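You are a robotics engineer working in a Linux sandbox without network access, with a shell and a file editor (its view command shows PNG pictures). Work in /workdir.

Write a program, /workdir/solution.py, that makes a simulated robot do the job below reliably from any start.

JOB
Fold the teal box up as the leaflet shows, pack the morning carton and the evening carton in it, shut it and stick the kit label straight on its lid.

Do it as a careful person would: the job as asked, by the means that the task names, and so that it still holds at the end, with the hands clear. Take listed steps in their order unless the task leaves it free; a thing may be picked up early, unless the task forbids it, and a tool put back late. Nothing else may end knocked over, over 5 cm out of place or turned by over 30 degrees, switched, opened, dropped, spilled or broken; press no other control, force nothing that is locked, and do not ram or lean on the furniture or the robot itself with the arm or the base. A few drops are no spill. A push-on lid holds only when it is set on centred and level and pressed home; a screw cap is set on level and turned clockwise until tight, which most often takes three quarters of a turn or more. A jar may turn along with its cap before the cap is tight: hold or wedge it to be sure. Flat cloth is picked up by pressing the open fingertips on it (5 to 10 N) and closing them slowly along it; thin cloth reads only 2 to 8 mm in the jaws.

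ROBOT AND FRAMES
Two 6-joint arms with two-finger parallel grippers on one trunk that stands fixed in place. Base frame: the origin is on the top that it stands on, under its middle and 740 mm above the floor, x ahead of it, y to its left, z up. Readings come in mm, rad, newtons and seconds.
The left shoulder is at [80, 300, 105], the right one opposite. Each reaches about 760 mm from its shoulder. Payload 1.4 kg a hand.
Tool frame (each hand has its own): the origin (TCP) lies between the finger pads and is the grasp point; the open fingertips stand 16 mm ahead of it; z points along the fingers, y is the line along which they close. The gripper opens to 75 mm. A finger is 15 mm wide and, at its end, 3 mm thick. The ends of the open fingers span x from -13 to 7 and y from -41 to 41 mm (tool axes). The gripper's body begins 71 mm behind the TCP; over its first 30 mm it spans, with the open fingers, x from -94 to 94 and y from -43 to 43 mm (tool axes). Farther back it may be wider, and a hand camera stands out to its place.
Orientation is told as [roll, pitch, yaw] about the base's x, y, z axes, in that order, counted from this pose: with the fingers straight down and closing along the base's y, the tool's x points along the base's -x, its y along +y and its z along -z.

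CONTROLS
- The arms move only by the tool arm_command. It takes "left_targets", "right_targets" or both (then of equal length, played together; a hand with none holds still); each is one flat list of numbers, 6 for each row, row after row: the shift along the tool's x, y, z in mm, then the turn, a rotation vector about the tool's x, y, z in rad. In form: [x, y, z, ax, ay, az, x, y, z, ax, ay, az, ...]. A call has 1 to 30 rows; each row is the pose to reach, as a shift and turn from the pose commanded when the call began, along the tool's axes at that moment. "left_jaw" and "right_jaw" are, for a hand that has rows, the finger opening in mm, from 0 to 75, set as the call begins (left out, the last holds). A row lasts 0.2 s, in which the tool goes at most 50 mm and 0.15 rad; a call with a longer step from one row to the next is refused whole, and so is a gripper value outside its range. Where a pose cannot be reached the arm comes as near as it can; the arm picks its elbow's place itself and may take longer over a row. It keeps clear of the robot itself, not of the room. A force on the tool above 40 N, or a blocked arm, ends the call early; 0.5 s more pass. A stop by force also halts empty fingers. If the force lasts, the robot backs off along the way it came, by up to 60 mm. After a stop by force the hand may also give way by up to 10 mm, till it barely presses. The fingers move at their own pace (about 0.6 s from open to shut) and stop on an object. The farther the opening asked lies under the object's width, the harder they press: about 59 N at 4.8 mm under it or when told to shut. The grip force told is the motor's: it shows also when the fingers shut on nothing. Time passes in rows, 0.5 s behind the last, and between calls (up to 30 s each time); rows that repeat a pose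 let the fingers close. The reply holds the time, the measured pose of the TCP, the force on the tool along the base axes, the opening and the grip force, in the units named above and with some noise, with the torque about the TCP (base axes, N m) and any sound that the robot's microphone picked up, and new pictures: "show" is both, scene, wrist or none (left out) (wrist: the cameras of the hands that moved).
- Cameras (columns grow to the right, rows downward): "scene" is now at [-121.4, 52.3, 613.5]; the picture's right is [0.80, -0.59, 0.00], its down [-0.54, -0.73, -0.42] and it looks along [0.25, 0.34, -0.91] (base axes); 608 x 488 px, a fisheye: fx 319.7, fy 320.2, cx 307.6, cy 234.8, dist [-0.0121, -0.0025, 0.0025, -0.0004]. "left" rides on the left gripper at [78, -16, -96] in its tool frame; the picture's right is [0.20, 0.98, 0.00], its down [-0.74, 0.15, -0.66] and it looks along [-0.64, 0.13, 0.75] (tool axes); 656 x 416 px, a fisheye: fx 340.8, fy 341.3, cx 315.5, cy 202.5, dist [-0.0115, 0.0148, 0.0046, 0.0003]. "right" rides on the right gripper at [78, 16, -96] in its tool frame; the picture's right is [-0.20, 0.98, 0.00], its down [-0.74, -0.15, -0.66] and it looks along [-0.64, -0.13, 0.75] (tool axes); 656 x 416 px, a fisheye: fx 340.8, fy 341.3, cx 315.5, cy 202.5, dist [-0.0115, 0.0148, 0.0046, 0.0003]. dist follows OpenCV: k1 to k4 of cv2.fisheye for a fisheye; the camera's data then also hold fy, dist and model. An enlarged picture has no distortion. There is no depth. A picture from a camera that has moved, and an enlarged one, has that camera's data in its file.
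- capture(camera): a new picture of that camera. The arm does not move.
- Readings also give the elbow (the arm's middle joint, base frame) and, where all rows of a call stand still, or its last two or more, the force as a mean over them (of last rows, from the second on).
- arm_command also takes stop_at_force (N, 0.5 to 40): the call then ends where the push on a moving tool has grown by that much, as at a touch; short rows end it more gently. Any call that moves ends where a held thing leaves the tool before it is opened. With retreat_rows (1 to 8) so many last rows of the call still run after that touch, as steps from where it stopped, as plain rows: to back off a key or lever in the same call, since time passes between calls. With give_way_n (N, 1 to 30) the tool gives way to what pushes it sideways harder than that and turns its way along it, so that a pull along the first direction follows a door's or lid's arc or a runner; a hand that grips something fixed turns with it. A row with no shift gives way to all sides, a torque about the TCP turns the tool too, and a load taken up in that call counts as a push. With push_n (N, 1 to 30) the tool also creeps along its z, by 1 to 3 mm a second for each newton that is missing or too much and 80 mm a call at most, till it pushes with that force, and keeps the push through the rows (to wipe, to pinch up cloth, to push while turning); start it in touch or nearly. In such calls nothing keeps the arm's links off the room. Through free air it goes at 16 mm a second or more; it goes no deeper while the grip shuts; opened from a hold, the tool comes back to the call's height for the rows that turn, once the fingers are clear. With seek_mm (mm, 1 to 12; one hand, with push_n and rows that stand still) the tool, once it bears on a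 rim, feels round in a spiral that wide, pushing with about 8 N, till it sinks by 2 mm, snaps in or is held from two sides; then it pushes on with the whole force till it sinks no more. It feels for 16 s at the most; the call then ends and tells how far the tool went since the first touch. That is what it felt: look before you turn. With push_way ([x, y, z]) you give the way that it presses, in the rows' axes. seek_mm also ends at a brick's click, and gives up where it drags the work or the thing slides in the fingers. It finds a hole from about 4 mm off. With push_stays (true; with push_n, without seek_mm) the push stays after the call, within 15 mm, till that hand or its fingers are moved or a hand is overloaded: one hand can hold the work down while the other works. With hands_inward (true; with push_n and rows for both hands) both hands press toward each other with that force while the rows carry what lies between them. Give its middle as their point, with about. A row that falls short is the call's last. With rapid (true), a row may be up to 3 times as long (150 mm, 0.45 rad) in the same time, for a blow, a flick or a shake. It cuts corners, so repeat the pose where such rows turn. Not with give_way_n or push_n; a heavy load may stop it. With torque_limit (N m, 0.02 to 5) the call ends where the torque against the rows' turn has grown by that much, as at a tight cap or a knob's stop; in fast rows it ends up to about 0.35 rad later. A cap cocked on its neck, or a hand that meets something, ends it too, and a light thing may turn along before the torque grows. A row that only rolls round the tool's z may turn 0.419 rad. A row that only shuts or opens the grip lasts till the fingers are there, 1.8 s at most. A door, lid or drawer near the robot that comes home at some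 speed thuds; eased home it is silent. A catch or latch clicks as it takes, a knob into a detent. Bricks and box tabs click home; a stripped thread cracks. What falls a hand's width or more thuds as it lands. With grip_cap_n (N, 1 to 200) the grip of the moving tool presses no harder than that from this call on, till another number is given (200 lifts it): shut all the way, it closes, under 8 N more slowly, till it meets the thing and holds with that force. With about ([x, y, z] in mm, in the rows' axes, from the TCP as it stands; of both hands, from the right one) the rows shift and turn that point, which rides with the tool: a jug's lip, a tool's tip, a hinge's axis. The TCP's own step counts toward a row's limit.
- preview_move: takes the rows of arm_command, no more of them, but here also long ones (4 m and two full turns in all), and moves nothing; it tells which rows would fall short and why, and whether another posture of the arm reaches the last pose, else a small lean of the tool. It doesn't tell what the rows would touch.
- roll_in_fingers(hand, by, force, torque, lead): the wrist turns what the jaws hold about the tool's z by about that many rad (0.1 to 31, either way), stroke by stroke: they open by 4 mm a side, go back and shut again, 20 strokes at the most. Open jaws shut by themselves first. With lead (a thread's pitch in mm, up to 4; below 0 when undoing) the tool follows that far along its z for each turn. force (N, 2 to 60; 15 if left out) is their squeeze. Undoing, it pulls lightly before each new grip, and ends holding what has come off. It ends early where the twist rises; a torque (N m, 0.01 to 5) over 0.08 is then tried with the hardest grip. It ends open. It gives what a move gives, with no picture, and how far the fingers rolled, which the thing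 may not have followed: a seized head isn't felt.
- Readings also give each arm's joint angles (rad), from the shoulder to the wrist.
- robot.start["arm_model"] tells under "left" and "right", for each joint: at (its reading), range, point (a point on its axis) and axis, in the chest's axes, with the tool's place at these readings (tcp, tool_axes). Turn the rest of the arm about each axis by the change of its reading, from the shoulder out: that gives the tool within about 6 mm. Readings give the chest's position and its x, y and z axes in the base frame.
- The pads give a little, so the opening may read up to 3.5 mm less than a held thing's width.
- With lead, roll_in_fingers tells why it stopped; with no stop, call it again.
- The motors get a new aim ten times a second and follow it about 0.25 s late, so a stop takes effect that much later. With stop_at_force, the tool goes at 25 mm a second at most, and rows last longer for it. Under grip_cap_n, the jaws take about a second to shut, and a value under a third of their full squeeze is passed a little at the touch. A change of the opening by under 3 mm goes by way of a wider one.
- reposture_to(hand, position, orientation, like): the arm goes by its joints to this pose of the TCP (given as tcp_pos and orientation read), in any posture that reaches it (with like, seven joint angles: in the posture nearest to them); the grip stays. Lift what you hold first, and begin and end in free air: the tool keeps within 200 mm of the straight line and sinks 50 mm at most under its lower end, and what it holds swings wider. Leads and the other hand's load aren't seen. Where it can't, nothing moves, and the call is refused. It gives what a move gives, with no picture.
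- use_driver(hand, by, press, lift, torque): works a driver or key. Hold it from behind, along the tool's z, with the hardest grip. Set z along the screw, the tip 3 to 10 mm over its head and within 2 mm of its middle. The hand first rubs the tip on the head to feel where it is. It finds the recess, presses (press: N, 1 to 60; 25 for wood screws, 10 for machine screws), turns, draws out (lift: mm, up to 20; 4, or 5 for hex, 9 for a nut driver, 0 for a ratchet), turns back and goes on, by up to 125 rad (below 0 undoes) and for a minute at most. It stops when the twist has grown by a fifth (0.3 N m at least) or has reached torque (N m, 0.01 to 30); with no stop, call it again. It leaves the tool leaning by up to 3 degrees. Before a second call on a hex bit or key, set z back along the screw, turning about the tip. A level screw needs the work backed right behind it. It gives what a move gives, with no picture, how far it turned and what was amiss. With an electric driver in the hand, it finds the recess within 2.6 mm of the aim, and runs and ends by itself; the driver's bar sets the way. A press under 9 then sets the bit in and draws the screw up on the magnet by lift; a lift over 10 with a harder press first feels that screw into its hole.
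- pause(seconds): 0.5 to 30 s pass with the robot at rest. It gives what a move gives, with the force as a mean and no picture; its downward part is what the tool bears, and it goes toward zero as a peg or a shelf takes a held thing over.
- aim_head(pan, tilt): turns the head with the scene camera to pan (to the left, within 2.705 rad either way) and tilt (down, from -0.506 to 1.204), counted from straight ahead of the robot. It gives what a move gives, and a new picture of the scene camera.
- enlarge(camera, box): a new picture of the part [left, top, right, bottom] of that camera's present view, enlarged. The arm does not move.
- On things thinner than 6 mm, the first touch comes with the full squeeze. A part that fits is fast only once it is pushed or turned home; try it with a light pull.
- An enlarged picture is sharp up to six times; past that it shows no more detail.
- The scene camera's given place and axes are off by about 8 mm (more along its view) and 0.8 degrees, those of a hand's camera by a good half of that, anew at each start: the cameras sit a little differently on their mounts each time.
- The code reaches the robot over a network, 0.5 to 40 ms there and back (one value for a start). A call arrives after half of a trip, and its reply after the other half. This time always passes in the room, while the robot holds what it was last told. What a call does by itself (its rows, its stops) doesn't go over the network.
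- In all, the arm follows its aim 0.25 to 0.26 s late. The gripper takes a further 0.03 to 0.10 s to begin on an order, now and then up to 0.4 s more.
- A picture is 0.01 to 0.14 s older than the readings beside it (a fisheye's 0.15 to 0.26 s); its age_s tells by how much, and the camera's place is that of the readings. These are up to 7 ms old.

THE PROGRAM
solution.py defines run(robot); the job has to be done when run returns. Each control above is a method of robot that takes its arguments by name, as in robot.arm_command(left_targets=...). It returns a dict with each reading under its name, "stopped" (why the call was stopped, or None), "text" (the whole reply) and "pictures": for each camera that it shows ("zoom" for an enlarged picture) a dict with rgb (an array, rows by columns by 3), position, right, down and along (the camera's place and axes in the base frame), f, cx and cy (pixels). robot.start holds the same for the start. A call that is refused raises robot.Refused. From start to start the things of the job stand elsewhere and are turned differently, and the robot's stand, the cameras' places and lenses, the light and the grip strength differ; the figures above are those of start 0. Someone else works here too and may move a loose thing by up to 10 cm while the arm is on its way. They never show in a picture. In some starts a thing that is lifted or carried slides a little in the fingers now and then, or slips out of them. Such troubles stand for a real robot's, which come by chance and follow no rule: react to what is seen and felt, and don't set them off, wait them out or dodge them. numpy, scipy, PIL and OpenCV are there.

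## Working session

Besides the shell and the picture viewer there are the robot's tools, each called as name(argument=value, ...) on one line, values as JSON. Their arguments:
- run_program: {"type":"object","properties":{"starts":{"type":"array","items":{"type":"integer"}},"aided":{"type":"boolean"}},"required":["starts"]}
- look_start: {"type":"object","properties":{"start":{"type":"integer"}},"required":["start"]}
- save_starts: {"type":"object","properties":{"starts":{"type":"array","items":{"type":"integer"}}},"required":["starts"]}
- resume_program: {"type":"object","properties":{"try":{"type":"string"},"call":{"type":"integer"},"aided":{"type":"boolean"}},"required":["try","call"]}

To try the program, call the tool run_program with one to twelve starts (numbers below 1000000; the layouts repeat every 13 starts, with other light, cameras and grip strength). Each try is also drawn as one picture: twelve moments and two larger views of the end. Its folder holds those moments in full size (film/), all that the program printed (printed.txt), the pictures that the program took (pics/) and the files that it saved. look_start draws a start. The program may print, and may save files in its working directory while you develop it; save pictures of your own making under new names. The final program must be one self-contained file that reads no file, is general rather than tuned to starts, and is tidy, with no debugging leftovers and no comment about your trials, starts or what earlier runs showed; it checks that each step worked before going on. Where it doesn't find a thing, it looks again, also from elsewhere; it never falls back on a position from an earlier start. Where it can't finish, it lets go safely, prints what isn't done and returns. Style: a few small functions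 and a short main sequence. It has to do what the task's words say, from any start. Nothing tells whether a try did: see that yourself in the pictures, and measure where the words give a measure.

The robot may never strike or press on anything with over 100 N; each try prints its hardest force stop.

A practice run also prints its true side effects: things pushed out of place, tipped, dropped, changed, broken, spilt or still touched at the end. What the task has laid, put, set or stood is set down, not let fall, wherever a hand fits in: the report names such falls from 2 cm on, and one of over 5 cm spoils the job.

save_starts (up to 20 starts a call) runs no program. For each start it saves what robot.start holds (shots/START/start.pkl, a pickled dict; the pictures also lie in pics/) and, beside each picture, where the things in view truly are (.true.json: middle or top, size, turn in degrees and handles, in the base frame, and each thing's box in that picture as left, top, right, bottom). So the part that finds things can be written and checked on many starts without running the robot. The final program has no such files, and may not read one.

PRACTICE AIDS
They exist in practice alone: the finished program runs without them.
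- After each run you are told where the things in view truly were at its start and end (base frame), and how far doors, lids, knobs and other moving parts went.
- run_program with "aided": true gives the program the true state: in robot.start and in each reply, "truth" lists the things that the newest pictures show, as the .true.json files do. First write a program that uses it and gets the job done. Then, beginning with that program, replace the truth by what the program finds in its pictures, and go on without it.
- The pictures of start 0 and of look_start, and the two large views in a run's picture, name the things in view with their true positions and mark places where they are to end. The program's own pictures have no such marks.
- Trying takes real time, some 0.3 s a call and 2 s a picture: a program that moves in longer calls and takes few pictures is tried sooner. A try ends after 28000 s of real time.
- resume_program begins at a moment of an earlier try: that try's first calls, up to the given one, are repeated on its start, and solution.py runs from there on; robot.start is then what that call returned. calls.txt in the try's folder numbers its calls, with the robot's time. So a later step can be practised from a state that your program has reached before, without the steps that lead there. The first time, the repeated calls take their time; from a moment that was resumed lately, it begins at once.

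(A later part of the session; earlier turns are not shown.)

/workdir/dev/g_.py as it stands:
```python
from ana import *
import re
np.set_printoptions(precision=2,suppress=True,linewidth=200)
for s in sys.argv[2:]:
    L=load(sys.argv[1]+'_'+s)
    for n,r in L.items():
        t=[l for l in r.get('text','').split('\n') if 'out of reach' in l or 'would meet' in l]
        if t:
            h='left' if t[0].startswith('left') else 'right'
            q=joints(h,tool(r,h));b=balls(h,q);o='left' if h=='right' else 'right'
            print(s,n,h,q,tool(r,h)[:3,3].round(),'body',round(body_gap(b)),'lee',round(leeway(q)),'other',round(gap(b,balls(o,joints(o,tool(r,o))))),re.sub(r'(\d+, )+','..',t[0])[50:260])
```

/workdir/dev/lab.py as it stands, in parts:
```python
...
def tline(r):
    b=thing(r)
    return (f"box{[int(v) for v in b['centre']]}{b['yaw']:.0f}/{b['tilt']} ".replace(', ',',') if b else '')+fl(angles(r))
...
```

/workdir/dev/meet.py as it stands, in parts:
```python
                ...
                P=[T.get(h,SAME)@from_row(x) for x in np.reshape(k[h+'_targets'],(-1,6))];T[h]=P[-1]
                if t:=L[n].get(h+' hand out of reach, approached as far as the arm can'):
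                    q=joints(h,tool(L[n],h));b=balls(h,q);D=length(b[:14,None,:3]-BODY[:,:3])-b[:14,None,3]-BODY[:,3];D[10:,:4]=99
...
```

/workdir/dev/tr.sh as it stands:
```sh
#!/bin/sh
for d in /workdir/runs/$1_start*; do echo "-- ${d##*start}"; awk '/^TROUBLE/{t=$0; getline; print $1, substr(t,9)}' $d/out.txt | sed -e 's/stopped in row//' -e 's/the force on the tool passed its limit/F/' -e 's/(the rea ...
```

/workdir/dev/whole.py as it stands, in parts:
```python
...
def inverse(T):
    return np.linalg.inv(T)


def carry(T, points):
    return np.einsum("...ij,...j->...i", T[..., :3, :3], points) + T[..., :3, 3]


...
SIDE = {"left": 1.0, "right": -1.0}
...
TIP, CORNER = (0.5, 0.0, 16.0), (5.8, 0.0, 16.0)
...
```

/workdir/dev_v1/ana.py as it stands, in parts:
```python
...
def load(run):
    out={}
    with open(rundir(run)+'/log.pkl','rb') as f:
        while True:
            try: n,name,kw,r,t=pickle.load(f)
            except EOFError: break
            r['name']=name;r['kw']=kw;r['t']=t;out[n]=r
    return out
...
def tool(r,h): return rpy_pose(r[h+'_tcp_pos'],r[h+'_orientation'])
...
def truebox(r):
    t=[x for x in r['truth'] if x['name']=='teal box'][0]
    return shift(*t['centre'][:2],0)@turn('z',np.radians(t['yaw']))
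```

```bash
cd /workdir/dev; sh tr.sh 077 | cut -c1-260
```

```text
-- 39
[120] the left hand is blocked [lay_out, push_blank, move]
[337] the left hand is blocked [close_second_side, roll_over, move]
[358] the left hand is blocked [close_second_side, roll_over, move]
[391] the left outer panel springs back []
[421] the left outer panel springs back []
[451] the left outer panel springs back []
[481] the left outer panel springs back []
-- 40
[313] the left hand is blocked [close_first_side, seat_tab, move]
[345] the back wall does not stand upright [close_first_side, prop_walls, blame_ear]
[414] the left outer panel springs back []
[459] the left outer panel springs back []
[502] the left outer panel springs back []
[545] the left outer panel springs back []
[576] the left outer panel springs back []
-- 41
[336] the back wall does not stand upright [close_first_side, prop_walls, blame_ear]
[399] the back wall does not stand upright [close_first_side, prop_walls, blame_ear]
[537] the right hands grasp missed [pack, pinch]
[661] the tuck flap catches [shut_lid]
[685] the tuck flap catches [shut_lid]
[694] the left hands grasp missed [make_room, move_box, slide, take_hold, grip_front, pinch]
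[702] the left hand is blocked [make_room, move_box, slide, take_hold, grip_front, move]
-- 42
[388] a pose was out of reach [pack, move]
[400] a pose was out of reach [pack, move]
[412] a pose was out of reach [pack, move]
[425] a pose was out of reach [pack, move]
-- 43
[233] the box does not stay on its back [bend_front, tip_over]
[435] the left hand is blocked [close_first_side, roll_over, move]
[443] the box does not look as it should []
[446] the box does not look as it should []
[449] the box does not look as it should []
[452] the box does not look as it should []
[455] the box does not look as it should []
-- 44
[495] the tuck flap catches [shut_lid]
[508] the box does not look as it should [make_room, move_box, slide, take_hold, locate]
[538] the tuck flap catches [shut_lid]
[547] the right hands grasp missed [make_room, move_box, slide, take_hold, grip_front, pinch]
[556] the left hands grasp missed [make_room, move_box, slide, take_hold, grip_side, pinch]
[565] the box does not look as it should [make_room, move_box, slide, take_hold, locate]
-- 45
[92] a pose was out of reach [lay_out, push_blank, travel]
[399] a pose was out of reach [pack, move]
[410] a pose was out of reach [pack, move]
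[422] a pose was out of reach [pack, move]
[434] a pose was out of reach [pack, move]
-- 46
[295] the back wall does not stand upright [close_first_side, prop_walls, blame_ear]
[394] the left hand is blocked [close_second_side, roll_over, move]
[407] the box does not look as it should []
[410] the box does not look as it should []
[413] the box does not look as it should []
[416] the box does not look as it should []
[419] the box does not look as it should []
-- 47
[44] not to be seen: evening [survey, search]
[84] not to be seen: evening [survey, search]
[124] not to be seen: evening [survey, search]
[164] not to be seen: evening [survey, search]
-- 48
[340] the left hand is blocked [close_first_side, roll_over, move]
[348] the box does not look as it should []
[351] the box does not look as it should []
[354] the box does not look as it should []
[357] the box does not look as it should []
[360] the box does not look as it should []
[363] the box does not look as it should []
-- 49
[287] the left hand is blocked [close_first_side, roll_over, move]
[328] the left hand is blocked [close_first_side, roll_over, move]
[336] the box does not look as it should []
[339] the box does not look as it should []
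[342] the box does not look as it should []
[345] the box does not look as it should []
[348] the box does not look as it should []
-- 50
[103]  6 (right hand): F at 40 N  [lay_out, push_blank, move]
[421] the left hands grasp missed [pack, pinch]
[444]  4 (left hand): the held thing left the tool [pack, rise, leave, move]
[573] the lid springs open []
[605]  2 (right hand): F at 40 N  [take_label, move]
[651] not to be seen: label [take_label, approach, search]
[689] not to be seen: label [take_label, approach, search]
```

```bash
cd /workdir/dev; cat > r_.py <<'E'
from ana import *
from lab import tline
np.set_printoptions(precision=0,suppress=True,linewidth=200)
for run in sys.argv[1:]:
    L=load(run)
    for n,r in L.items():
        for h in SIDE:
            if r['kw'].get(h+'_jaw')==46 and 60 in (L[n-1]['kw'].get(h+'_jaw'),L[n-2]['kw'].get(h+'_jaw')):
                s=''
                for m in (n-4,n-3,n-2,n-1,n):
                    T=inverse(truebox(L[m]))@tool(L[m],h)
                    s+=f" {carry(T,TIP)*[-SIDE[h],1,1]}".replace('.','')+f" w{L[m][h+'_gripper_width']:.0f} "+' '.join(x[1:] for x in tline(L[m]).split() if x[0]==h[0] and x[1] in 'OTI')+' |'
                print(run,n,h[0],s)
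E
python3 r_.py 77_39 77_40 77_41 77_42 77_43 77_44 77_45 77_46 77_48 77_49 77_50 | sed 's/  */ /g'
```

```text
77_39 299 r [ 89 -22 107] w0 I3 T4 | [53 -9 89] w0 I13 T47 | [69 -7 84] w60 I10 T58 | [68 -8 53] w60 I11 O85 T92 | [68 -9 52] w46 I9 T94 |
77_39 358 l [ 89 -25 108] w0 O66 T51 | [49 -7 86] w0 I5 O78 T74 | [76 -7 81] w59 I6 O49 T80 | [80 -6 58] w60 I5 O31 T114 | [84 -6 57] w46 I3 O34 T116 |
77_40 309 l [ 91 -21 106] w0 I3 T4 | [ 57 -10 89] w0 I13 T47 | [82 -9 75] w60 O71 T28 | [105 -10 55] w60 I3 O44 T45 | [108 -13 56] w46 I2 O47 T47 |
77_41 470 l [ 96 -9 101] w0 I3 T3 | [63 2 83] w0 I13 T48 | [77 7 76] w60 I10 T57 | [75 6 46] w60 I10 | [75 5 44] w47 I9 T96 |
77_41 513 r [ 86 -25 108] w0 I3 T4 | [50 -8 91] w0 I13 T45 | [72 -8 84] w59 I10 T53 | [67 -8 55] w59 I14 T85 | [63 -7 53] w46 I20 T85 |
77_42 314 r [ 91 -16 105] w0 I3 T3 | [57 -3 87] w0 I13 T47 | [70 -2 82] w60 I10 T56 | [70 -2 51] w60 I11 O85 T94 | [69 -3 49] w46 I10 T96 |
77_42 350 l [ 92 -23 107] w0 I3 T4 | [56 -6 86] w0 I13 T46 | [75 -6 82] w60 I10 T54 | [70 -5 51] w60 I11 T87 | [69 -6 50] w46 I9 T93 |
77_43 435 l [ 94 -20 102] w0 I3 T4 | [60 -3 85] w0 I13 T46 | [73 -5 79] w60 I11 O84 T59 | [63 -5 70] w60 I2 T69 | [58 -4 71] w47 I-4 T75 |
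77_44 321 r [ 88 -23 105] w0 I3 T4 | [56 -7 86] w0 I13 T46 | [72 -8 81] w60 I10 T55 | [70 -9 50] w60 I11 O87 | [67 -9 49] w46 I9 T95 |
77_44 361 l [ 98 -24 101] w0 I3 T4 | [64 -7 82] w0 I13 T47 | [79 -6 79] w60 I10 T54 | [76 -6 48] w60 I11 O87 | [75 -6 47] w46 I10 T94 |
77_45 316 l [ 91 -18 106] w0 I3 T4 | [58 -2 90] w0 I13 T45 | [71 -2 84] w60 I10 T56 | [69 -3 53] w60 I10 | [68 -4 51] w46 I10 T96 |
77_45 350 r [ 98 -27 98] w0 I3 T3 | [ 66 -11 77] w0 I13 T48 | [ 81 -10 74] w60 I10 T54 | [ 80 -10 42] w60 I11 | [ 77 -11 41] w46 I10 T95 |
77_46 358 r [ 75 -40 111] w0 I3 T3 | [ 43 -25 93] w0 I13 T46 | [ 58 -24 87] w60 I10 T57 | [ 57 -26 56] w60 I11 O87 | [ 55 -25 55] w47 I9 T95 |
77_46 394 l [ 97 -28 97] w0 I3 T3 | [ 64 -11 78] w0 I13 T49 | [ 86 -13 71] w60 I2 O71 T28 | [113 -14 40] w61 I4 O37 T50 | [118 -15 38] w47 I3 O36 T60 |
77_48 340 l [ 88 -26 110] w0 I3 T3 | [ 52 -14 90] w0 I13 T48 | [ 78 -12 77] w60 O71 T27 | [103 -14 55] w61 I5 O41 T44 | [102 -14 60] w47 I2 O49 T47 |
77_49 287 l [ 93 -22 103] w0 I3 T3 | [58 -5 84] w0 I13 T48 | [73 -5 82] w60 I11 O87 T57 | [66 -5 66] w60 I9 T68 | [70 -5 64] w46 I10 T71 |
77_49 328 l [ 90 -22 103] w0 O74 T43 | [52 -4 86] w0 I6 O85 T63 | [82 -8 74] w60 I2 O70 T44 | [109 -9 43] w60 O34 T71 | [109 -10 42] w47 I-3 O35 T106 |
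77_50 360 l [ 75 -26 115] w0 I3 T4 | [ 41 -9 100] w0 I13 T46 | [62 -9 88] w60 I11 T58 | [ 57 -11 61] w60 I11 | [ 53 -11 61] w46 I9 T95 |
77_50 400 r [ 86 -25 109] w0 I3 T3 | [ 52 -10 88] w0 I13 T48 | [69 -8 85] w59 I10 T57 | [66 -9 53] w59 I11 O87 T93 | [62 -8 53] w46 I12 T94 |
```

```bash
cd /workdir/dev; p(){ awk -v a=$2 -v b=$3 -F'[][]' '$2>=a && $2<=b && /^\[/' ../runs/077_start$1/out.txt | sed -E 's/ w[0-9.]+//g; s/B\([^)]*\) //' | cut -c1-170; echo; }; p 43 412 435; p 49 270 287; p 41 318 336; p 46 276 295; p 42 298 312
```

```text
[413] located q0.95 err(0.1 -0.7 -0.0) B70/70 F58/58 
[418] gripped l:(49.2 -51.2 37.3) e(-3.8 -0.3 5.3) F(0.2 0.0 -8.7)  box[296,-70,2]-92/0 B70 F90 lBE87 lFE86 lO44
[419] located q0.96 err(-0.8 -1.2 0.8) B70/70 
[421] located q0.96 err(-1.0 -1.3 0.7) B70/70 
[423] landed 1.5 r:(64.8 24.3 56.4) e(-2.3 -2.6 2.5) F(1.3 -0.4 -3.8)  box[296,-70,2]-92/0 B71 F89 lBE87 lFE86 lO44
[424] wedged r:(64.0 5.3 50.2) e(-3.1 0.7 7.9) F(3.2 -1.4 -11.5)  box[296,-70,2]-92/0 B89 F90 lFE86 lO44 rFE86
[425] located q0.80 err(-1.1 -1.2 0.8) B89/89 
[429] located q0.90 err(-0.6 -0.9 0.7) B89/89 F90/90 
[435] then l:(51.7 -8.2 77.9) e(-15.5 -0.2 30.7) F(-4.1 4.6 -11.1) r:(63.8 4.8 50.1) e(-2.9 0.4 7.8) F(2.7 -1.2 -11.7)  box[296,-70,2]-92/0 lI-4 lT75 rFE86

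[270] wedged r:(65.8 5.4 48.7) e(-1.4 0.8 6.3) F(-3.5 1.2 -13.2)  box[294,2,1]-91/0 B93 F88 lO45 rBE87 rFE86
[271] located q0.92 err(0.2 -0.1 -0.5) B93/93 
[273] located q0.99 err(0.2 0.3 -0.5) B79/93 
[275] landed 1.5 r:(67.0 13.1 50.5) e(-0.2 -2.9 1.3) F(-2.7 1.3 -4.9)  box[294,2,2]-91/0 B83 F88 lO45 rFE87
[276] wedged r:(65.1 5.1 49.3) e(-2.0 0.5 7.0) F(0.4 -0.4 -12.3)  box[294,2,2]-91/0 B91 F88 lO45 rFE86
[277] located q0.92 err(0.3 0.0 -0.5) B91/91 
[281] located q0.90 err(0.7 0.0 -0.5) B90/91 F89/88 
[287] then l:(67.2 -7.8 69.5) e(0.0 0.2 22.2) F(-6.0 5.3 -13.1) r:(64.7 5.5 49.2) e(-2.0 0.6 6.8) F(1.6 -1.0 -11.6)  box[294,2,2]-91/0 lI10 lT71 rFE86

[321] gripped l:(51.4 -52.9 38.7) e(-1.6 -1.9 6.7) F(0.3 0.0 -8.5)  box[267,-189,2]-76/0 B69 F91 lBE84 lFE86 lO44
[322] located q0.95 err(1.2 -1.4 -0.5) B68/69 
[324] located q0.96 err(1.3 -1.5 -0.4) B68/69 
[326] landed 1.5 r:(65.5 27.4 56.6) e(-1.6 -1.6 2.1) F(-0.4 1.0 -3.9)  box[267,-190,2]-76/0 B69 F89 lBE84 lFE84 lO44
[327] wedged r:(67.5 9.4 49.4) e(0.3 4.7 7.1) F(-0.8 0.1 -12.7)  box[267,-190,2]-76/0 B87 F89 lBE84 lFE84 lO44 rBE87 rFE86
[328] located q0.86 err(-0.4 -0.8 -0.5) B100/87 
[330] located q0.95 err(0.6 -1.3 -0.4) B77/87 
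[332] landed 1.5 r:(63.3 11.4 49.9) e(-3.9 -4.4 0.8) F(-0.4 1.1 -3.9)  box[267,-190,2]-76/0 B81 F88 lBE84 lFE84 lO44 rFE86
[334] landed 3.8 r:(63.5 14.7 51.5) e(-3.6 -3.4 2.4) F(-0.6 1.2 -4.3)  box[267,-190,2]-76/0 B81 F88 lBE84 lFE84 lO44 rBE92 rFE86
[335] wedged r:(66.7 9.9 50.1) e(-0.5 5.2 7.8) F(-0.6 -0.1 -13.0)  box[267,-190,2]-76/0 B87 F89 lBE84 lFE84 lO44 rFE84
[336] located q0.86 err(-0.3 -0.7 -0.5) B102/87 
[336] then l:(49.4 -52.9 39.6) e(2.0 -0.3 6.0) F(-0.6 0.2 -9.1) r:(67.5 9.4 50.1) e(-0.5 5.2 7.8) F(-0.6 -0.1 -13.0)  box[267,-190,2]-76/0 B87 F89 lBE84 lFE84 lO44 rFE84

[280] gripped r:(49.2 -51.9 34.0) e(-3.8 -1.0 2.0) F(0.5 0.0 -7.3)  box[273,71,2]-94/0 B70 F90 lBE84 lFE92 rBE86 rFE86 rO45
[281] located q0.98 err(0.5 -2.2 -0.2) B69/70 
[283] located q0.98 err(0.4 -2.2 -0.2) B69/70 
[285] landed 1.5 l:(65.8 25.2 53.8) e(-1.4 -2.7 -0.4) F(-0.2 0.3 -3.8)  box[273,71,2]-94/0 B70 F89 lBE85 lFE92 rBE86 rFE85 rO45
[286] wedged l:(68.2 9.2 46.8) e(1.0 4.6 4.5) F(0.9 -2.5 -12.5)  box[273,71,2]-94/0 B84 F89 lBE81 rBE86 rFE85 rO45
[287] located q0.93 err(0.5 -2.2 -0.2) B84/84 
[289] located q0.96 err(0.2 -2.4 -0.2) B78/84 
[291] landed 1.5 l:(65.8 16.7 48.2) e(-1.3 -4.8 -3.7) F(0.8 0.1 -2.4)  box[273,71,2]-94/0 B81 F89 lBE80 lFE87 rBE86 rFE85 rO45
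[293] landed 4.1 l:(65.8 21.4 50.7) e(-1.3 -2.7 -1.2) F(1.9 -1.3 -2.7)  box[273,71,2]-94/0 B79 F89 lBE80 lFE87 rBE86 rFE85 rO45
[294] wedged l:(68.3 9.8 47.1) e(1.2 5.1 4.7) F(1.4 -1.8 -10.8)  box[273,71,2]-94/0 B84 F89 lBE77 lFE83 rBE86 rFE85 rO45
[295] located q0.93 err(0.6 -2.2 -0.2) B83/84 
[295] then l:(68.7 9.7 47.1) e(1.2 5.1 4.7) F(1.4 -1.8 -10.8) r:(48.2 -52.4 35.5) e(0.4 -0.4 1.9) F(-0.0 0.1 -7.8)  box[273,71,2]-94/0 B84 F89 lBE77 lFE83 rBE86 rFE85 rO4

[298] located q0.96 err(0.1 -0.9 0.2) B70/70 
[300] located q0.96 err(0.6 -0.8 0.2) B70/70 
[302] landed 1.5 l:(65.9 24.5 55.1) e(-1.3 -2.7 1.1) F(-1.2 1.2 -3.8)  box[254,79,2]-109/0 B71 F89 rFE86 rO44
[303] wedged l:(66.1 7.5 50.8) e(-1.0 2.8 8.4) F(0.3 -1.0 -12.1)  box[254,79,2]-109/0 B86 F89 lBE86 lFE83 rFE86 rO44
[304] located q0.96 err(0.4 -0.8 0.2) B86/86 
[308] located q0.91 err(-0.1 -0.7 0.3) B86/86 F90/89 
```

```bash
cd /workdir/dev; p(){ awk -v a=$2 -v b=$3 -F'[][]' '$2>=a && $2<=b && /^\[/' ../runs/077_start$1/out.txt | sed -E 's/B\([^)]*\) //; s/\. +/ /g; s/  +/ /g' | cut -c1-190; echo; }; p 44 482 500; p 41 648 661; p 50 550 598
```

```text
[484] rim held r:(82.2 -11.8 63.3) e(-2.2 -2.2 -0.4) F(0.8 -0.4 -10.9) w0.1 box[240,-90,2]-103/0 B89 F84 lW97 rW96 tuck53
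[487] lid [90 16 16 -4 75 1 0.] [-1.6 -5.4 1.5] l:(31.3 35.5 139.7) e(1.3 5.8 -1.4) F(0.3 -1.6 1.2) w74.9 box[240,-90,2]-103/0 F84 lT92 lW97 lid9 rW96 tuck53
[488] lid [90 32 16 -8 75 1 0.] [ 1 -8.1 -0.3] l:(32.6 18.0 138.1) e(4.3 15.0 4.6) F(-1.2 -2.9 -0.9) w74.9 box[236,-87,2]-100/1 F84 lT92 lW97 lid17 rW96 tuck53
[489] lid [ 90 48 16 -12 75 2 0.] [ 0.8 0.2 -0.7] l:(31.1 -8.4 121.5) e(1.7 8.1 2.9) F(0.0 -2.2 -0.2) w74.9 box[235,-87,2]-100/0 F84 lT92 lW97 lid39 rW96 tuck53
[490] lid [90 48 35 -6 62 2 1.] [-0.5 10.2 -0.8] l:(30.9 -5.8 105.9) e(0.8 -3.6 0.6) F(-0.2 -0.4 -2.7) w62.2 box[234,-87,2]-99/0 F84 lT92 lW97 lid45 rW96 tuck69
[491] lid [84 48 36 3 51 1 2.] [-3.8 16.5 2.2] l:(31.8 -1.9 101.5) e(2.0 -21.6 -6.6) F(-0.5 3.2 -3.8) w51.5 box[234,-87,2]-99/0 lT92 lW97 lid47 rW96 tuck96
[492] lid [84 49 37 11 41 1 3.] [-3 14.2 3.4] l:(31.9 0.8 100.0) e(6.0 -22.4 -8.8) F(-1.6 4.7 -4.5) w39.0 box[235,-87,2]-100/0 lT92 lW96 lid45 rW96 tuck124
[493] lid [84 63 37 22 41 1 2.] [ 1.9 -3.1 -2.7] l:(27.9 9.2 96.9) e(4.9 -3.9 -3.8) F(-1.0 2.3 -2.8) w41.5 box[235,-87,2]-100/0 lT92 lW96 lid40 rW96 tuck135
[494] lid [86 72 37 18 41 2 2.] [ 3 -12.9 -7.4] l:(28.0 11.3 94.4) e(3.2 9.2 6.6) F(-1.1 0.3 -3.3) w41.1 box[235,-87,2]-100/0 lT92 lW96 lid41 rW96 tuck136
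[495] lid [90 76 30 3 70 2 0.] [ 2.1 -31.1 -10.3] l:(28.9 18.0 93.9) e(1.0 40.6 19.9) F(-0.4 -6.6 -1.4) w71.0 box[229,-86,2]-97/0 lT92 lW96 lid29 rW96 tuck84
[495] then l:(22.6 -16.5 89.5) e(-1.1 41.2 14.1) F(-0.4 -6.6 -1.4) w71.0 r:(81.9 -13.4 63.4) e(-2.5 -3.8 -0.3) F(-0.1 -0.3 -11.9) w0.1 box[229,-86,2]-97/0 lT92 lW96 lid29 rW96 tuck84
[500] poor fit 0.36 

[650] rim held r:(80.9 -10.6 67.8) e(-3.5 -1.1 4.1) F(-0.2 -0.0 -12.6) w0.0 box[262,-79,2]-94/0 B88 F83 lW92 rI95 rT84 rW98 tuck54
[653] lid [90 16 16 -4 75 1 0.] [-1.9 -5.7 1.7] l:(32.4 37.1 140.3) e(2.4 6.1 -1.1) F(-0.5 -1.5 -0.1) w75.3 box[262,-79,2]-94/0 F83 lT86 lW92 lid7 rI95 rT84 rW98 tuck54
[654] lid [90 32 16 -8 75 1 0.] [-0.3 -7.3 0.7] l:(33.4 17.8 136.1) e(5.3 14.5 2.1) F(-1.1 -3.2 -1.2) w75.3 box[260,-78,2]-92/0 F83 lT86 lW92 lid20 rI95 rT84 rW98 tuck54
[655] lid [ 90 48 16 -12 75 2 0.] [ 2.1 -4.3 -1 ] l:(30.9 -3.6 122.9) e(3.2 12.9 2.9) F(-0.9 -2.8 -1.1) w75.3 box[259,-78,2]-92/0 F83 lT86 lW92 lid38 rI95 rT84 rW98 tuck54
[656] lid [90 48 35 -6 62 2 1.] [ 1.9 8.5 -2.5] l:(29.9 -3.8 109.5) e(0.1 -1.4 3.2) F(-1.0 -0.4 -3.5) w62.0 box[259,-78,2]-92/0 F83 lT86 lW92 lid45 rI95 rT84 rW98 tuck66
[657] lid [84 48 36 3 51 1 2.] [-2.4 12.9 1.6] l:(31.5 2.3 104.6) e(-0.3 -15.6 -2.8) F(-0.5 2.5 -4.5) w51.5 box[259,-78,2]-92/0 lI93 lT86 lW92 lid47 rI95 rT84 rW98 tuck94
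[658] lid [84 49 37 11 41 1 3.] [-0.9 12.3 1.9] l:(29.8 2.7 102.7) e(0.4 -20.4 -4.7) F(-0.4 4.2 -3.7) w41.1 box[259,-78,2]-92/0 lI93 lT86 lW92 lid47 rI95 rT85 rW98 tuck116
[659] lid [84 63 37 22 41 1 2.] [0.5 8.6 2.2] l:(29.3 -3.4 92.2) e(1.0 -16.4 -5.8) F(-1.3 4.8 -4.1) w41.2 box[259,-78,2]-92/0 lT86 lW92 lid60 rI95 rT85 rW98 tuck116
[660] lid [86 72 37 18 41 2 2.] [ 3.2 -1.7 -3.1] l:(29.7 -1.5 91.9) e(0.8 -6.7 2.0) F(-1.5 3.0 -4.4) w41.2 box[259,-78,2]-92/0 lI93 lT86 lW92 lid61 rI95 rT85 rW98 tuck116
[661] lid [90 76 30 3 70 2 0.] [ 2.8 -32.8 -8.7] l:(31.6 18.0 95.4) e(-0.4 28.3 15.0) F(-1.0 -4.2 -2.3) w68.0 box[257,-77,2]-91/0 lI93 lT86 lW92 lid39 rI94 rT85 rW98 tuck104
[661] then l:(26.0 -16.9 92.9) e(-1.9 28.5 11.1) F(-1.0 -4.2 -2.3) w68.0 r:(79.3 -11.7 67.9) e(-5.1 -2.1 4.2) F(1.8 -0.1 -11.2) w0.0 box[257,-77,2]-91/0 lI93 lT86 lW92 lid39 rI94 rT85 rW98 t

[550] located q0.93 err(0.8 2.9 -0.2) B91/90 
[553] rim held l:(80.5 -10.2 67.7) e(-3.9 -0.6 4.0) F(0.1 -0.0 -12.2) w0.0 box[317,120,2]-122/0 B90 F84 lI86 lT93 lW100 rW97 tuck56
[556] lid [90 16 16 -4 75 1 0.] [-0.6 -5.6 0.7] r:(30.6 35.1 140.3) e(0.6 6.0 -0.8) F(0.3 -1.4 0.2) w75.1 box[317,120,2]-122/0 F84 lI86 lT93 lW100 lid8 rT93 rW97 tuck56
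[557] lid [90 32 16 -8 75 1 0.] [ 0.7 -6.6 -0.1] r:(31.4 15.9 135.1) e(2.1 13.3 2.4) F(-0.6 -2.8 -1.0) w75.1 box[314,121,2]-123/0 F84 lI86 lT93 lW100 lid20 rT93 rW97 tuck56
[558] lid [ 90 48 16 -12 75 2 0.] [ 1 -0.1 -0.8] r:(30.9 -8.4 121.0) e(0.8 8.1 2.9) F(-0.4 -2.2 -1.6) w75.1 box[313,121,2]-124/0 F84 lI86 lT93 lW100 lid40 rT93 rW97 tuck56
[559] lid [90 48 35 -6 62 2 1.] [-0.7 8.8 -0.5] r:(32.0 -4.2 107.0) e(0.9 -1.8 2.4) F(-0.9 -0.5 -3.2) w62.1 box[313,121,2]-124/0 lI86 lT93 lW100 lid45 rT93 rW97 tuck68
[560] lid [84 48 36 3 51 1 2.] [-1.1 13.9 0.5] r:(30.7 1.4 107.2) e(0.3 -16.7 -0.5) F(-0.5 2.7 -2.5) w51.3 box[313,121,2]-124/0 lI86 lT93 lW100 lid45 rI86 rT93 rW97 tuck92
[561] lid [84 49 37 11 41 1 3.] [-2 13.8 2.6] r:(31.2 1.1 103.1) e(1.9 -22.1 -3.6) F(-0.5 4.5 -2.1) w41.6 box[313,121,2]-124/0 lI86 lT93 lW100 lid47 rI86 rT93 rW97 tuck116
[562] lid [84 63 37 22 41 1 2.] [-2.2 12.5 5.1] r:(31.2 -7.3 88.2) e(3.9 -20.3 -9.7) F(-0.4 4.3 -0.0) w41.4 box[314,121,2]-124/0 F84 lI86 lT93 lW100 lid61 rT93 rW97 tuck116
[563] lid [86 72 37 18 41 2 2.] [ 1.2 2.2 -0.3] r:(30.8 -5.2 88.0) e(5.7 -10.5 -4.1) F(-2.3 3.2 -4.0) w41.2 box[314,121,2]-124/0 F84 lI86 lT93 lW100 lid61 rT93 rW97 tuck116
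[564] lid [90 76 30 3 70 2 0.] [ 1.7 -15.5 -2.9] r:(30.2 0.4 84.5) e(3.9 8.9 -1.0) F(-0.9 -1.7 -3.0) w69.6 box[314,121,2]-124/0 F84 lI86 lT93 lW100 lid61 rT93 rW97 tuck79
[565] lid [88 86 26 0 70 4 0.] [ 0.6 -10.3 -1.3] r:(30.4 -8.0 72.7) e(2.4 18.4 -0.7) F(0.5 -2.8 -3.1) w69.6 box[314,121,2]-124/0 F84 lI86 lT93 lW100 lid77 rT93 rW97 tuck66
[566] lid [85 96 22 0 70 9 0] [ 2.5 -9.5 -2.8] r:(30.1 -10.5 67.4) e(1.6 17.4 4.5) F(-1.0 -2.1 -9.9) w69.6 box[314,121,2]-124/0 F84 lI86 lT93 lW100 lid84 rT93 rW97 tuck40
[572] located q0.86 err(0.4 3.4 -0.1) B86/85 lid50/51 
[573] then l:(231.7 -122.3 209.2) e(-2.1 -1.6 0.5) F(0.7 0.5 -0.6) w0.0 r:(407.4 302.0 207.6) e(0.5 0.2 -1.1) F(0.0 -0.6 0.7) w69.6 box[313,121,2]-124/0 B85 F85 lI86 lT93 lW100 lid51 tuck66
[574] located q0.87 err(0.0 3.5 -0.1) B86/85 lid50/51 lW65/100 rW95/97 
[574] >> shut_lid right 12 
[575] located q0.86 err(0.4 3.4 -0.1) B86/85 
[578] rim held l:(79.9 -10.9 67.5) e(-4.5 -1.3 3.7) F(0.1 0.1 -12.4) w0.0 box[313,121,2]-124/0 B85 F85 lI86 lT93 lW100 lid51 rT93 rW97 tuck66
[581] lid [87 53 16 -0 75 1 0.] [-2.1 -1.6 1.6] r:(32.1 -7.7 112.7) e(2.1 1.7 -2.1) F(-0.0 -0.6 -0.1) w74.5 box[313,121,2]-124/0 F84 lI86 lT93 lW100 lid56 rT93 rW97 tuck66
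[582] lid [89 56 16 -1 75 1 0.] [-3.2 -0.2 2.4] r:(32.3 -14.2 106.0) e(4.4 2.0 -5.6) F(0.3 -0.7 0.1) w74.5 box[313,121,2]-124/0 F84 lI86 lT93 lW100 lid62 rT93 rW97 tuck66
[583] lid [90 59 16 -1 75 2 0.] [ 0.1 0.6 -0.1] r:(29.5 -19.8 103.7) e(4.8 1.4 -5.2) F(-0.0 -0.8 -0.5) w74.5 box[313,121,2]-124/0 F84 lI86 lT93 lW100 lid66 rT93 rW97 tuck66
[584] lid [90 59 35 5 62 2 1.] [-1.9 1.7 1.5] r:(30.7 -4.5 91.3) e(6.0 -0.2 -7.7) F(-0.2 -0.2 -0.9) w61.6 box[313,121,2]-124/0 F84 lI86 lT93 lW100 lid68 rT92 rW97 tuck66
[585] lid [84 59 36 14 51 1 2.] [-0.4 7.7 1.7] r:(28.7 -0.0 94.7) e(5.7 -8.3 -10.4) F(0.6 1.9 1.0) w50.7 box[313,121,2]-124/0 F84 lI86 lT93 lW100 lid68 rT92 rW97 tuck84
[586] lid [84 60 37 22 41 1 3.] [0.9 6.9 1.4] r:(28.6 0.3 95.4) e(5.6 -14.7 -9.8) F(-0.4 3.9 -0.2) w40.9 box[314,121,2]-123/0 F84 lI86 lT93 lW100 lid68 rT92 rW97 tuck107
[587] lid [84 63 37 22 41 1 2.] [0.9 5.7 1.1] r:(28.5 -0.3 92.9) e(4.6 -13.4 -9.6) F(0.0 3.2 0.3) w40.8 box[314,121,2]-123/0 F84 lI86 lT93 lW100 lid69 rT92 rW97 tuck108
[588] lid [86 72 37 18 41 2 2.] [ 0.4 1 -0 ] r:(28.8 -3.0 83.8) e(4.0 -8.2 -8.4) F(-0.1 2.5 -1.2) w40.8 box[314,120,2]-123/0 F84 lI86 lT93 lW100 lid74 rT92 rW97 tuck101
[589] lid [90 76 30 3 70 2 0.] [ -0.2 -17.2 -1.8] r:(31.1 2.4 82.1) e(5.8 10.9 -3.6) F(-0.5 -1.9 -2.7) w70.0 box[314,120,2]-123/0 F84 lI86 lT93 lW100 lid75 rT92 rW97 tuck92
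[590] lid [88 86 26 0 70 4 0.] [-4.1 -6 2.5] r:(32.8 -12.2 65.0) e(7.7 14.1 -9.8) F(0.5 -2.1 -2.1) w70.0 box[314,120,2]-123/0 F84 lI86 lT93 lW100 lid86 rW97 tuck93
[591] lid [85 96 22 0 70 9 0] [-2.8 -5.2 1.6] r:(33.4 -14.7 59.4) e(10.4 13.1 -8.1) F(-0.5 -1.3 -7.9) w69.9 box[314,120,2]-123/0 F84 lI86 lT93 lW100 lid91 rW97 tuck88
[597] located q0.92 err(-0.1 2.5 -0.7) B92/91 lid90/91 
```

```bash
cd /workdir/dev; p(){ awk -v a=$2 -v b=$3 -F'[][]' '$2>=a && $2<=b && /^\[/' ../runs/077_start$1/out.txt | grep -v located | sed -E 's/B\([^)]*\) //; s/\. +/ /g; s/  +/ /g; s/box\[[^<]*//; s/approached as far as the arm can//' | cut -c1-230; echo; }; p 42 380 402; p 45 392 412; p 50 598 606;  p 41 532 540; p 50 415 446; python3 g_.py 77 42 45 | cut -c1-170
```

```text
[384] >> pack right 4 
[384] better right 4 [ 255.8 64.1 -104.5] 
[384] grasp 4 right 
[387] hand sees evening 80.87 [2 0 0.] 
[388] then l:(329.9 -6.2 209.1) e(0.0 0.0 0.0) F(-0.0 0.0 0.0) w0.0 r:(261.7 -148.1 54.9) e(0.0 0.0 0.0) F(0.0 0.0 0.0) w74.8 <388:right hand out of reach, : row 1 (row 1: the arm would meet the robot's body; >
[395] search evening 80.85 [ 46.6 -151.6 6 ] 
[395] >> pack right 3 
[395] better right 3 [ 256.7 63.7 -104.3] 
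[395] grasp 3 right 
[399] hand sees evening 80.84 [3 0 0.] 
[400] then l:(330.3 -6.0 209.3) e(0.0 0.0 0.0) F(-0.0 0.0 0.0) w0.0 r:(261.3 -149.1 54.6) e(0.0 0.0 0.0) F(0.0 0.0 0.0) w74.8 <400:right hand out of reach, : row 1 (row 1: the arm would meet the robot's body; >

[395] grasp 10 right 
[398] hand sees evening 80.81 [ 0 3 -0.] 
[399] then l:(427.0 36.1 208.1) e(0.0 0.0 0.0) F(-0.0 0.0 0.0) w29.6 r:(-239.2 -142.7 50.2) e(0.0 0.0 0.0) F(0.0 0.0 0.0) w74.9 <399:right hand out of reach, : row 6 (row 6: the arm would meet the robot's body; >
[406] search evening 80.80 [133.5 207 86 ] 
[406] >> pack right 5 
[406] better right 5 [248.1 -37.3 -96.1] 
[406] grasp 5 right 
[409] hand sees evening 80.85 [ 1 3 -0.] 
[410] then l:(428.2 35.1 210.2) e(0.0 0.0 0.0) F(-0.0 0.0 0.0) w29.6 r:(-229.4 -138.6 51.0) e(0.0 0.0 0.0) F(0.0 0.0 0.0) w74.9 <410:right hand out of reach, : row 4 (row 4: the arm would meet the robot's body; >
[411] while letting go: a pose was out of reach <411:right hand out of reach, : row 2 (row 2: the arm would meet the robot's body; >
[412] while letting go: a pose was out of reach <412:right hand out of reach, : row 2 (row 2: the arm would meet the robot's body; >

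[599] grasp 52 16 right [-10.5 -30.5 -30 ] 45 
[602] hand sees label 90.87 [2 0 0.] 
[603] scooped r:(578.9 207.1 94.7) e(1.0 0.9 1.0) F(0.1 -1.2 1.0) w49.9 
[605] then l:(232.8 -120.2 207.8) e(0.0 0.0 0.0) F(-0.0 0.0 0.0) w0.0 r:(575.0 199.2 91.5) e(0.0 0.0 0.0) F(0.0 0.0 0.0) w0.1 <605:stopped in row 2 (right hand): the force on the tool passed its limit at 40 N (the readings are fro

[532] >> pack right 5 
[532] better right 5 [ 265.5 -106.9 -88 ] 
[532] grasp 13 right 
[535] hand sees morning 70.82 [-2 1 -0.] 
[537] then l:(487.7 84.2 212.9) e(-0.3 1.1 4.2) F(0.3 0.6 -1.8) w29.9 r:(369.8 -266.0 2.4) e(-3.3 -1.7 -2.8) F(1.2 0.3 2.6) w0.0 

[416] >> pack left -4 
[416] better left -4 [295.5 -98.1 -89.2] 
[416] grasp -4 left 
[419] hand sees morning 80.85 [ 0 -1 1.] 
[421] then l:(261.3 -290.9 5.2) e(1.7 3.5 0.2) F(-0.4 -0.7 0.3) w49.3 r:(285.8 33.3 209.8) e(-0.4 1.7 1.0) F(0.2 0.2 -0.3) w0.0 
[427] search morning 70.84 [ 1.5 157 -94 ] 
[427] >> pack left -6 
[427] better left -2 [291.9 -96.9 -84.7] 
[432] gripped r:(52.5 -50.4 27.8) e(-0.5 0.5 -4.2) F(0.5 -0.6 -3.9) w2.3 
[434] slid [291.9 -96.9 -84.7] r:(50.4 -58.9 29.2) e(1.9 -5.6 -4.3) F(0.4 -0.0 -4.0) w2.3 
[438] grasp 0 left 
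[441] hand sees morning 80.85 [ 1 -2 -0.] 
[444] then l:(281.7 -262.1 60.6) e(0.0 0.0 0.0) F(-0.0 0.0 0.0) w5.3 r:(285.1 19.7 208.6) e(0.0 0.0 0.0) F(0.0 0.0 0.0) w50.0 <444:stopped in row 4 (left hand): the held thing left the tool; the commanded pose is now the measured 

42 388 right [ 1.54 -0.36  2.32  1.3   1.74  1.51] [  49. -153.   72.] body 28 lee 44 other 283 arm can: row 1 (row 1: the arm would meet the robot's body; short by 7.0 m
42 400 right [ 1.74 -0.36  2.32  1.31  1.42 -1.43] [  54. -159.   73.] body 23 lee 18 other 284 arm can: row 1 (row 1: the arm would meet the robot's body; short by 5.0 m
42 412 right [ 1.7  -0.36  2.31  1.33  1.87  1.66] [  49. -152.   74.] body 31 lee 27 other 283 arm can: row 1 (row 1: the arm would meet the robot's body; short by 7.0 m
42 413 right [ 1.7  -0.36  2.31  1.33  1.87  1.66] [  49. -152.   74.] body 30 lee 27 other 283 arm can: row 2 (row 2: the arm would meet the robot's body; short by 3.0 m
42 425 right [ 1.58 -0.34  2.3   1.35  1.29 -1.6 ] [  55. -159.   73.] body 25 lee 33 other 283 arm can: row 1 (row 1: the arm would meet the robot's body; short by 7.0 m
45 92 right [1.07 0.11 2.2  0.74 1.01 1.61] [88. 14. 56.] body 46 lee 85 other 216 arm can: row 16 (row 16: the arm would meet the robot's body; short by 9.0 mm and 0.017
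45 399 right [ 1.34  0.53  1.5   0.52  1.35 -0.  ] [135. 189.  58.] body 17 lee 97 other 47 arm can: row 6 (row 6: the arm would meet the robot's body; short by 8.0 mm an
45 410 right [ 1.34  0.67  1.19  0.89  1.37 -0.03] [139. 180.  62.] body 23 lee 97 other 42 arm can: row 4 (row 4: the arm would meet the robot's body; short by 8.0 mm an
45 411 right [ 1.34  0.67  1.19  0.89  1.37 -0.03] [139. 180.  62.] body 23 lee 97 other 42 arm can: row 2 (row 2: the arm would meet the robot's body; short by 5.0 mm an
45 412 right [ 1.34  0.67  1.19  0.89  1.37 -0.04] [139. 180.  62.] body 23 lee 97 other 41 arm can: row 2 (row 2: the arm would meet the robot's body; short by 4.0 mm an
45 422 right [1.43 0.48 1.57 0.54 1.68 0.21] [138. 168.  53.] body 20 lee 81 other 51 arm can: row 4 (row 4: the arm would meet the robot's body; short by 10.0 mm and 0.0
45 423 right [1.43 0.48 1.57 0.54 1.68 0.21] [138. 168.  52.] body 20 lee 81 other 51 arm can: row 2 (row 2: the arm would meet the robot's body; short by 21.0 mm and 0.0
45 424 right [1.43 0.48 1.57 0.54 1.68 0.21] [138. 168.  53.] body 20 lee 81 other 51 arm can: row 2 (row 2: the arm would meet the robot's body; short by 16.0 mm and 0.0
45 434 right [ 1.43  0.51  1.47  0.62  1.61 -0.07] [138. 178.  67.] body 20 lee 80 other 38 arm can: row 1 (row 1: the arm would meet the robot's body; short by 5.0 mm an
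45 435 right [ 1.43  0.51  1.47  0.61  1.62 -0.07] [139. 178.  67.] body 20 lee 80 other 39 arm can: row 2 (row 2: the arm would meet the robot's body; short by 14.0 mm a
45 436 right [ 1.43  0.51  1.47  0.61  1.62 -0.07] [138. 178.  67.] body 20 lee 80 other 38 arm can: row 2 (row 2: the arm would meet the robot's body; short by 12.0 mm a
```

```bash
cd /workdir/dev; cat find.py
```

```text
from rig import *

# ---- Finding things ----

LANES = np.arange(-400, 401, 10.0)
TOPS = {"blank": CARD, "morning": 17, "evening": 17, "label": 75}


def screens(rig):
    """Balls round all of the robot that may stand before the head's camera."""
    return np.vstack([arm.balls(joints(arm.hand, arm.pose)) for arm in rig.arms.values()] + [BODY[BODY[:, 2] > 0]]) + [0, 0, 0, 7]


def look_about(rig, pan=0.0):
    rig.scene = View(rig.call("aim_head", pan=pan, tilt=1.1)["pictures"]["scene"], rig.scene_error, screens(rig))
    return rig.scene


def look_at(rig, points, border=15):
    """An enlarged picture of the points from the head's camera."""
    uv, size = rig.scene.pixels(points), np.array(rig.scene.red.shape[::-1])
    half = min(np.ptp(uv, axis=0).max() / 2 + border, size[1] / 2 - 1)
    middle = np.clip((uv.min(0) + uv.max(0)) / 2, half, size - half - 1)
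    part = np.r_[middle - half, middle + half].astype(int).tolist()
    return View(rig.robot.enlarge(camera="scene", box=part)["pictures"]["zoom"], rig.scene_error, screens(rig))


def recognise(view, name, guess, span, turns=range(0, 360, 10)):
    """The pose of a thing's top face in the plane of a guess and within a span of it, or None."""
    cell = 7 if name == "blank" else 3
    score, T = match(view, name, match(view, name, guess, span, turns, cell)[1], 2 * cell, range(-7, 8), cell / 3)
    steps, drawn = np.arange(-270.0, 270), np.full((540, 540), 255, np.uint8)
    for colour, corners in PATTERNS[name]:
        cv2.fillConvexPoly(drawn, np.int32(corners) + 270, colour)
    seen = view.plan(view.colours, T, steps, steps)
    shown = min(seen[drawn == colour, colour].mean() for colour in dict(PATTERNS[name]))
    view.score = score + round(shown, 1) * 100  # dev
    return T if score > 0.35 and shown > 0.45 else None


def search(rig, names):
    """Looks for things with the head, to all sides and with the arms in other postures if need be."""
    found = {}
    for pan, lean in itertools.product((0.0, -0.8, 0.8), (0, 0.45, -0.35)):
        for arm in rig.arms.values():
            arm.park(PARKED + lean * np.array([1, 1, -1, 0, 0, 0]))
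        look_about(rig, pan)
        for name in [name for name in names if name not in found]:
            span, cell, border = (350, 7, 150) if name == "blank" else (700, 4, 55)
            rough = match(rig.scene, name, shift(150, 0, TOPS[name]), span, range(0, 360, 10), cell)[1]
            if (T := recognise(view := look_at(rig, [rough[:3, 3]], border), name, rough, 45)) is not None:
                found[name] = T
            rig.note(f"search {name} {view.score:.2f} {place_of(rough if T is None else T) * [1, 1, 57.3]}")  # dev
        if len(found) == len(names):
            break
    rig.park()
    if pan or lean:
        look_about(rig)
    rig.check(len(found) == len(names), f"not to be seen: {', '.join(set(names) - set(found))}")
    return found


def find_borders(rig):
    """Finds, lane by lane, how far the dark table lies free ahead: up to its edge or to the foot of the standing leaflet."""
    xs, view = np.arange(200, 620, 4.0), rig.scene
    points = np.stack(np.meshgrid(xs, LANES, [0]), -1)[:, :, 0]
    view.screens = np.vstack([view.screens, [(x, y, height * 0.7, radius + 25) for x, y, radius, height, _ in rig.obstacles()]])
    grey = view.plan(view.green, SAME, xs, LANES)
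    hidden = view.screened(points) | (grey == 0) | (panel_at(carry(inverse(rig.box), points)) < 255)
    rise = np.log(grey[:, 4:] + 1) - np.log(grey[:, :-4] + 1)
    steps = median_filter(rise * ~maximum_filter(hidden, (3, 9))[:, 2:-2], (3, 1)) > 0.2
    border = np.where(steps.any(1), steps.argmax(1) + 3, len(xs) - 1)
    seen = (hidden & (xs > 290) & (xs < xs[border, None])).sum(1) < 3
    seen[border.argmin()] |= not seen.any()
    rig.borders = median_filter(np.minimum(xs[border], np.interp(LANES, LANES[seen], median_filter(xs[border[seen]], 7))), 5)
    # Where the table is deep, what cuts the view of it short is something that stands on it.
    if np.percentile(rig.borders, 80) > 450:
        rig.walls = [(x + 135, y, 140, 265, 0.45) for x, y in zip(rig.borders[::4], LANES[::4]) if x < 480]
    rig.note(f"borders {rig.borders[::4].astype(int)} walls {len(rig.walls)}")  # dev


def survey(rig):
    """Finds the flat blank, the cartons, the label and the free part of the table."""
    rig.things, rig.walls = search(rig, TOPS), []
    rig.box = shift(z=-CARD) @ rig.things.pop("blank")
    find_borders(rig)


def locate(rig, panels=(), least=0.6):
    """Finds the box anew, with the angles of its loose walls and of some more panels; if too little fits, it is sought all about."""
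    if rig.scene is None:
        return
    panels = dict.fromkeys([wall for wall, fast in (("back", 180), ("front", 82)) if 0 < rig.folds.get(wall, 0) < fast] + list(panels))
    held = any(rig.folds.get(hand + " inner") == 90 for hand in SIDE)
    ranges = {name: {"base": (-80, 0), "back": (66 * held, 110)}.get(name, (0, 110)) for name in panels}
    box, folds, share = fit_box(look_at(rig, rig.card()), rig.box, rig.folds, ranges)
    if share < least and not any(arm.trail for arm in rig.arms.values()):
        rig.note(f"poor fit {share:.2f}")  # dev
        rig.park()
        agreement, steps = overlap(look_about(rig), rig.box), np.arange(-140, 141, 20)
        places = rig.box @ place(*grid(steps, steps, np.arange(-0.9, 1, 0.15)))
        rig.box = rough_fit(rig.scene, best((agreement(B, rig.folds), B) for B in places)[1], rig.folds, {})[0]
        box, folds, share = fit_box(look_at(rig, rig.card(), 25), rig.box, rig.folds, ranges)
    rig.fitted = box, folds, share, panels  # dev
    rig.note("located", box=True)  # dev
    rig.check(share > 0.4, "the box does not look as it should")
    rig.box = box
    rig.folds.update({name: folds[name] if abs(folds[name]) > 7 else 0 for name in panels})
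```

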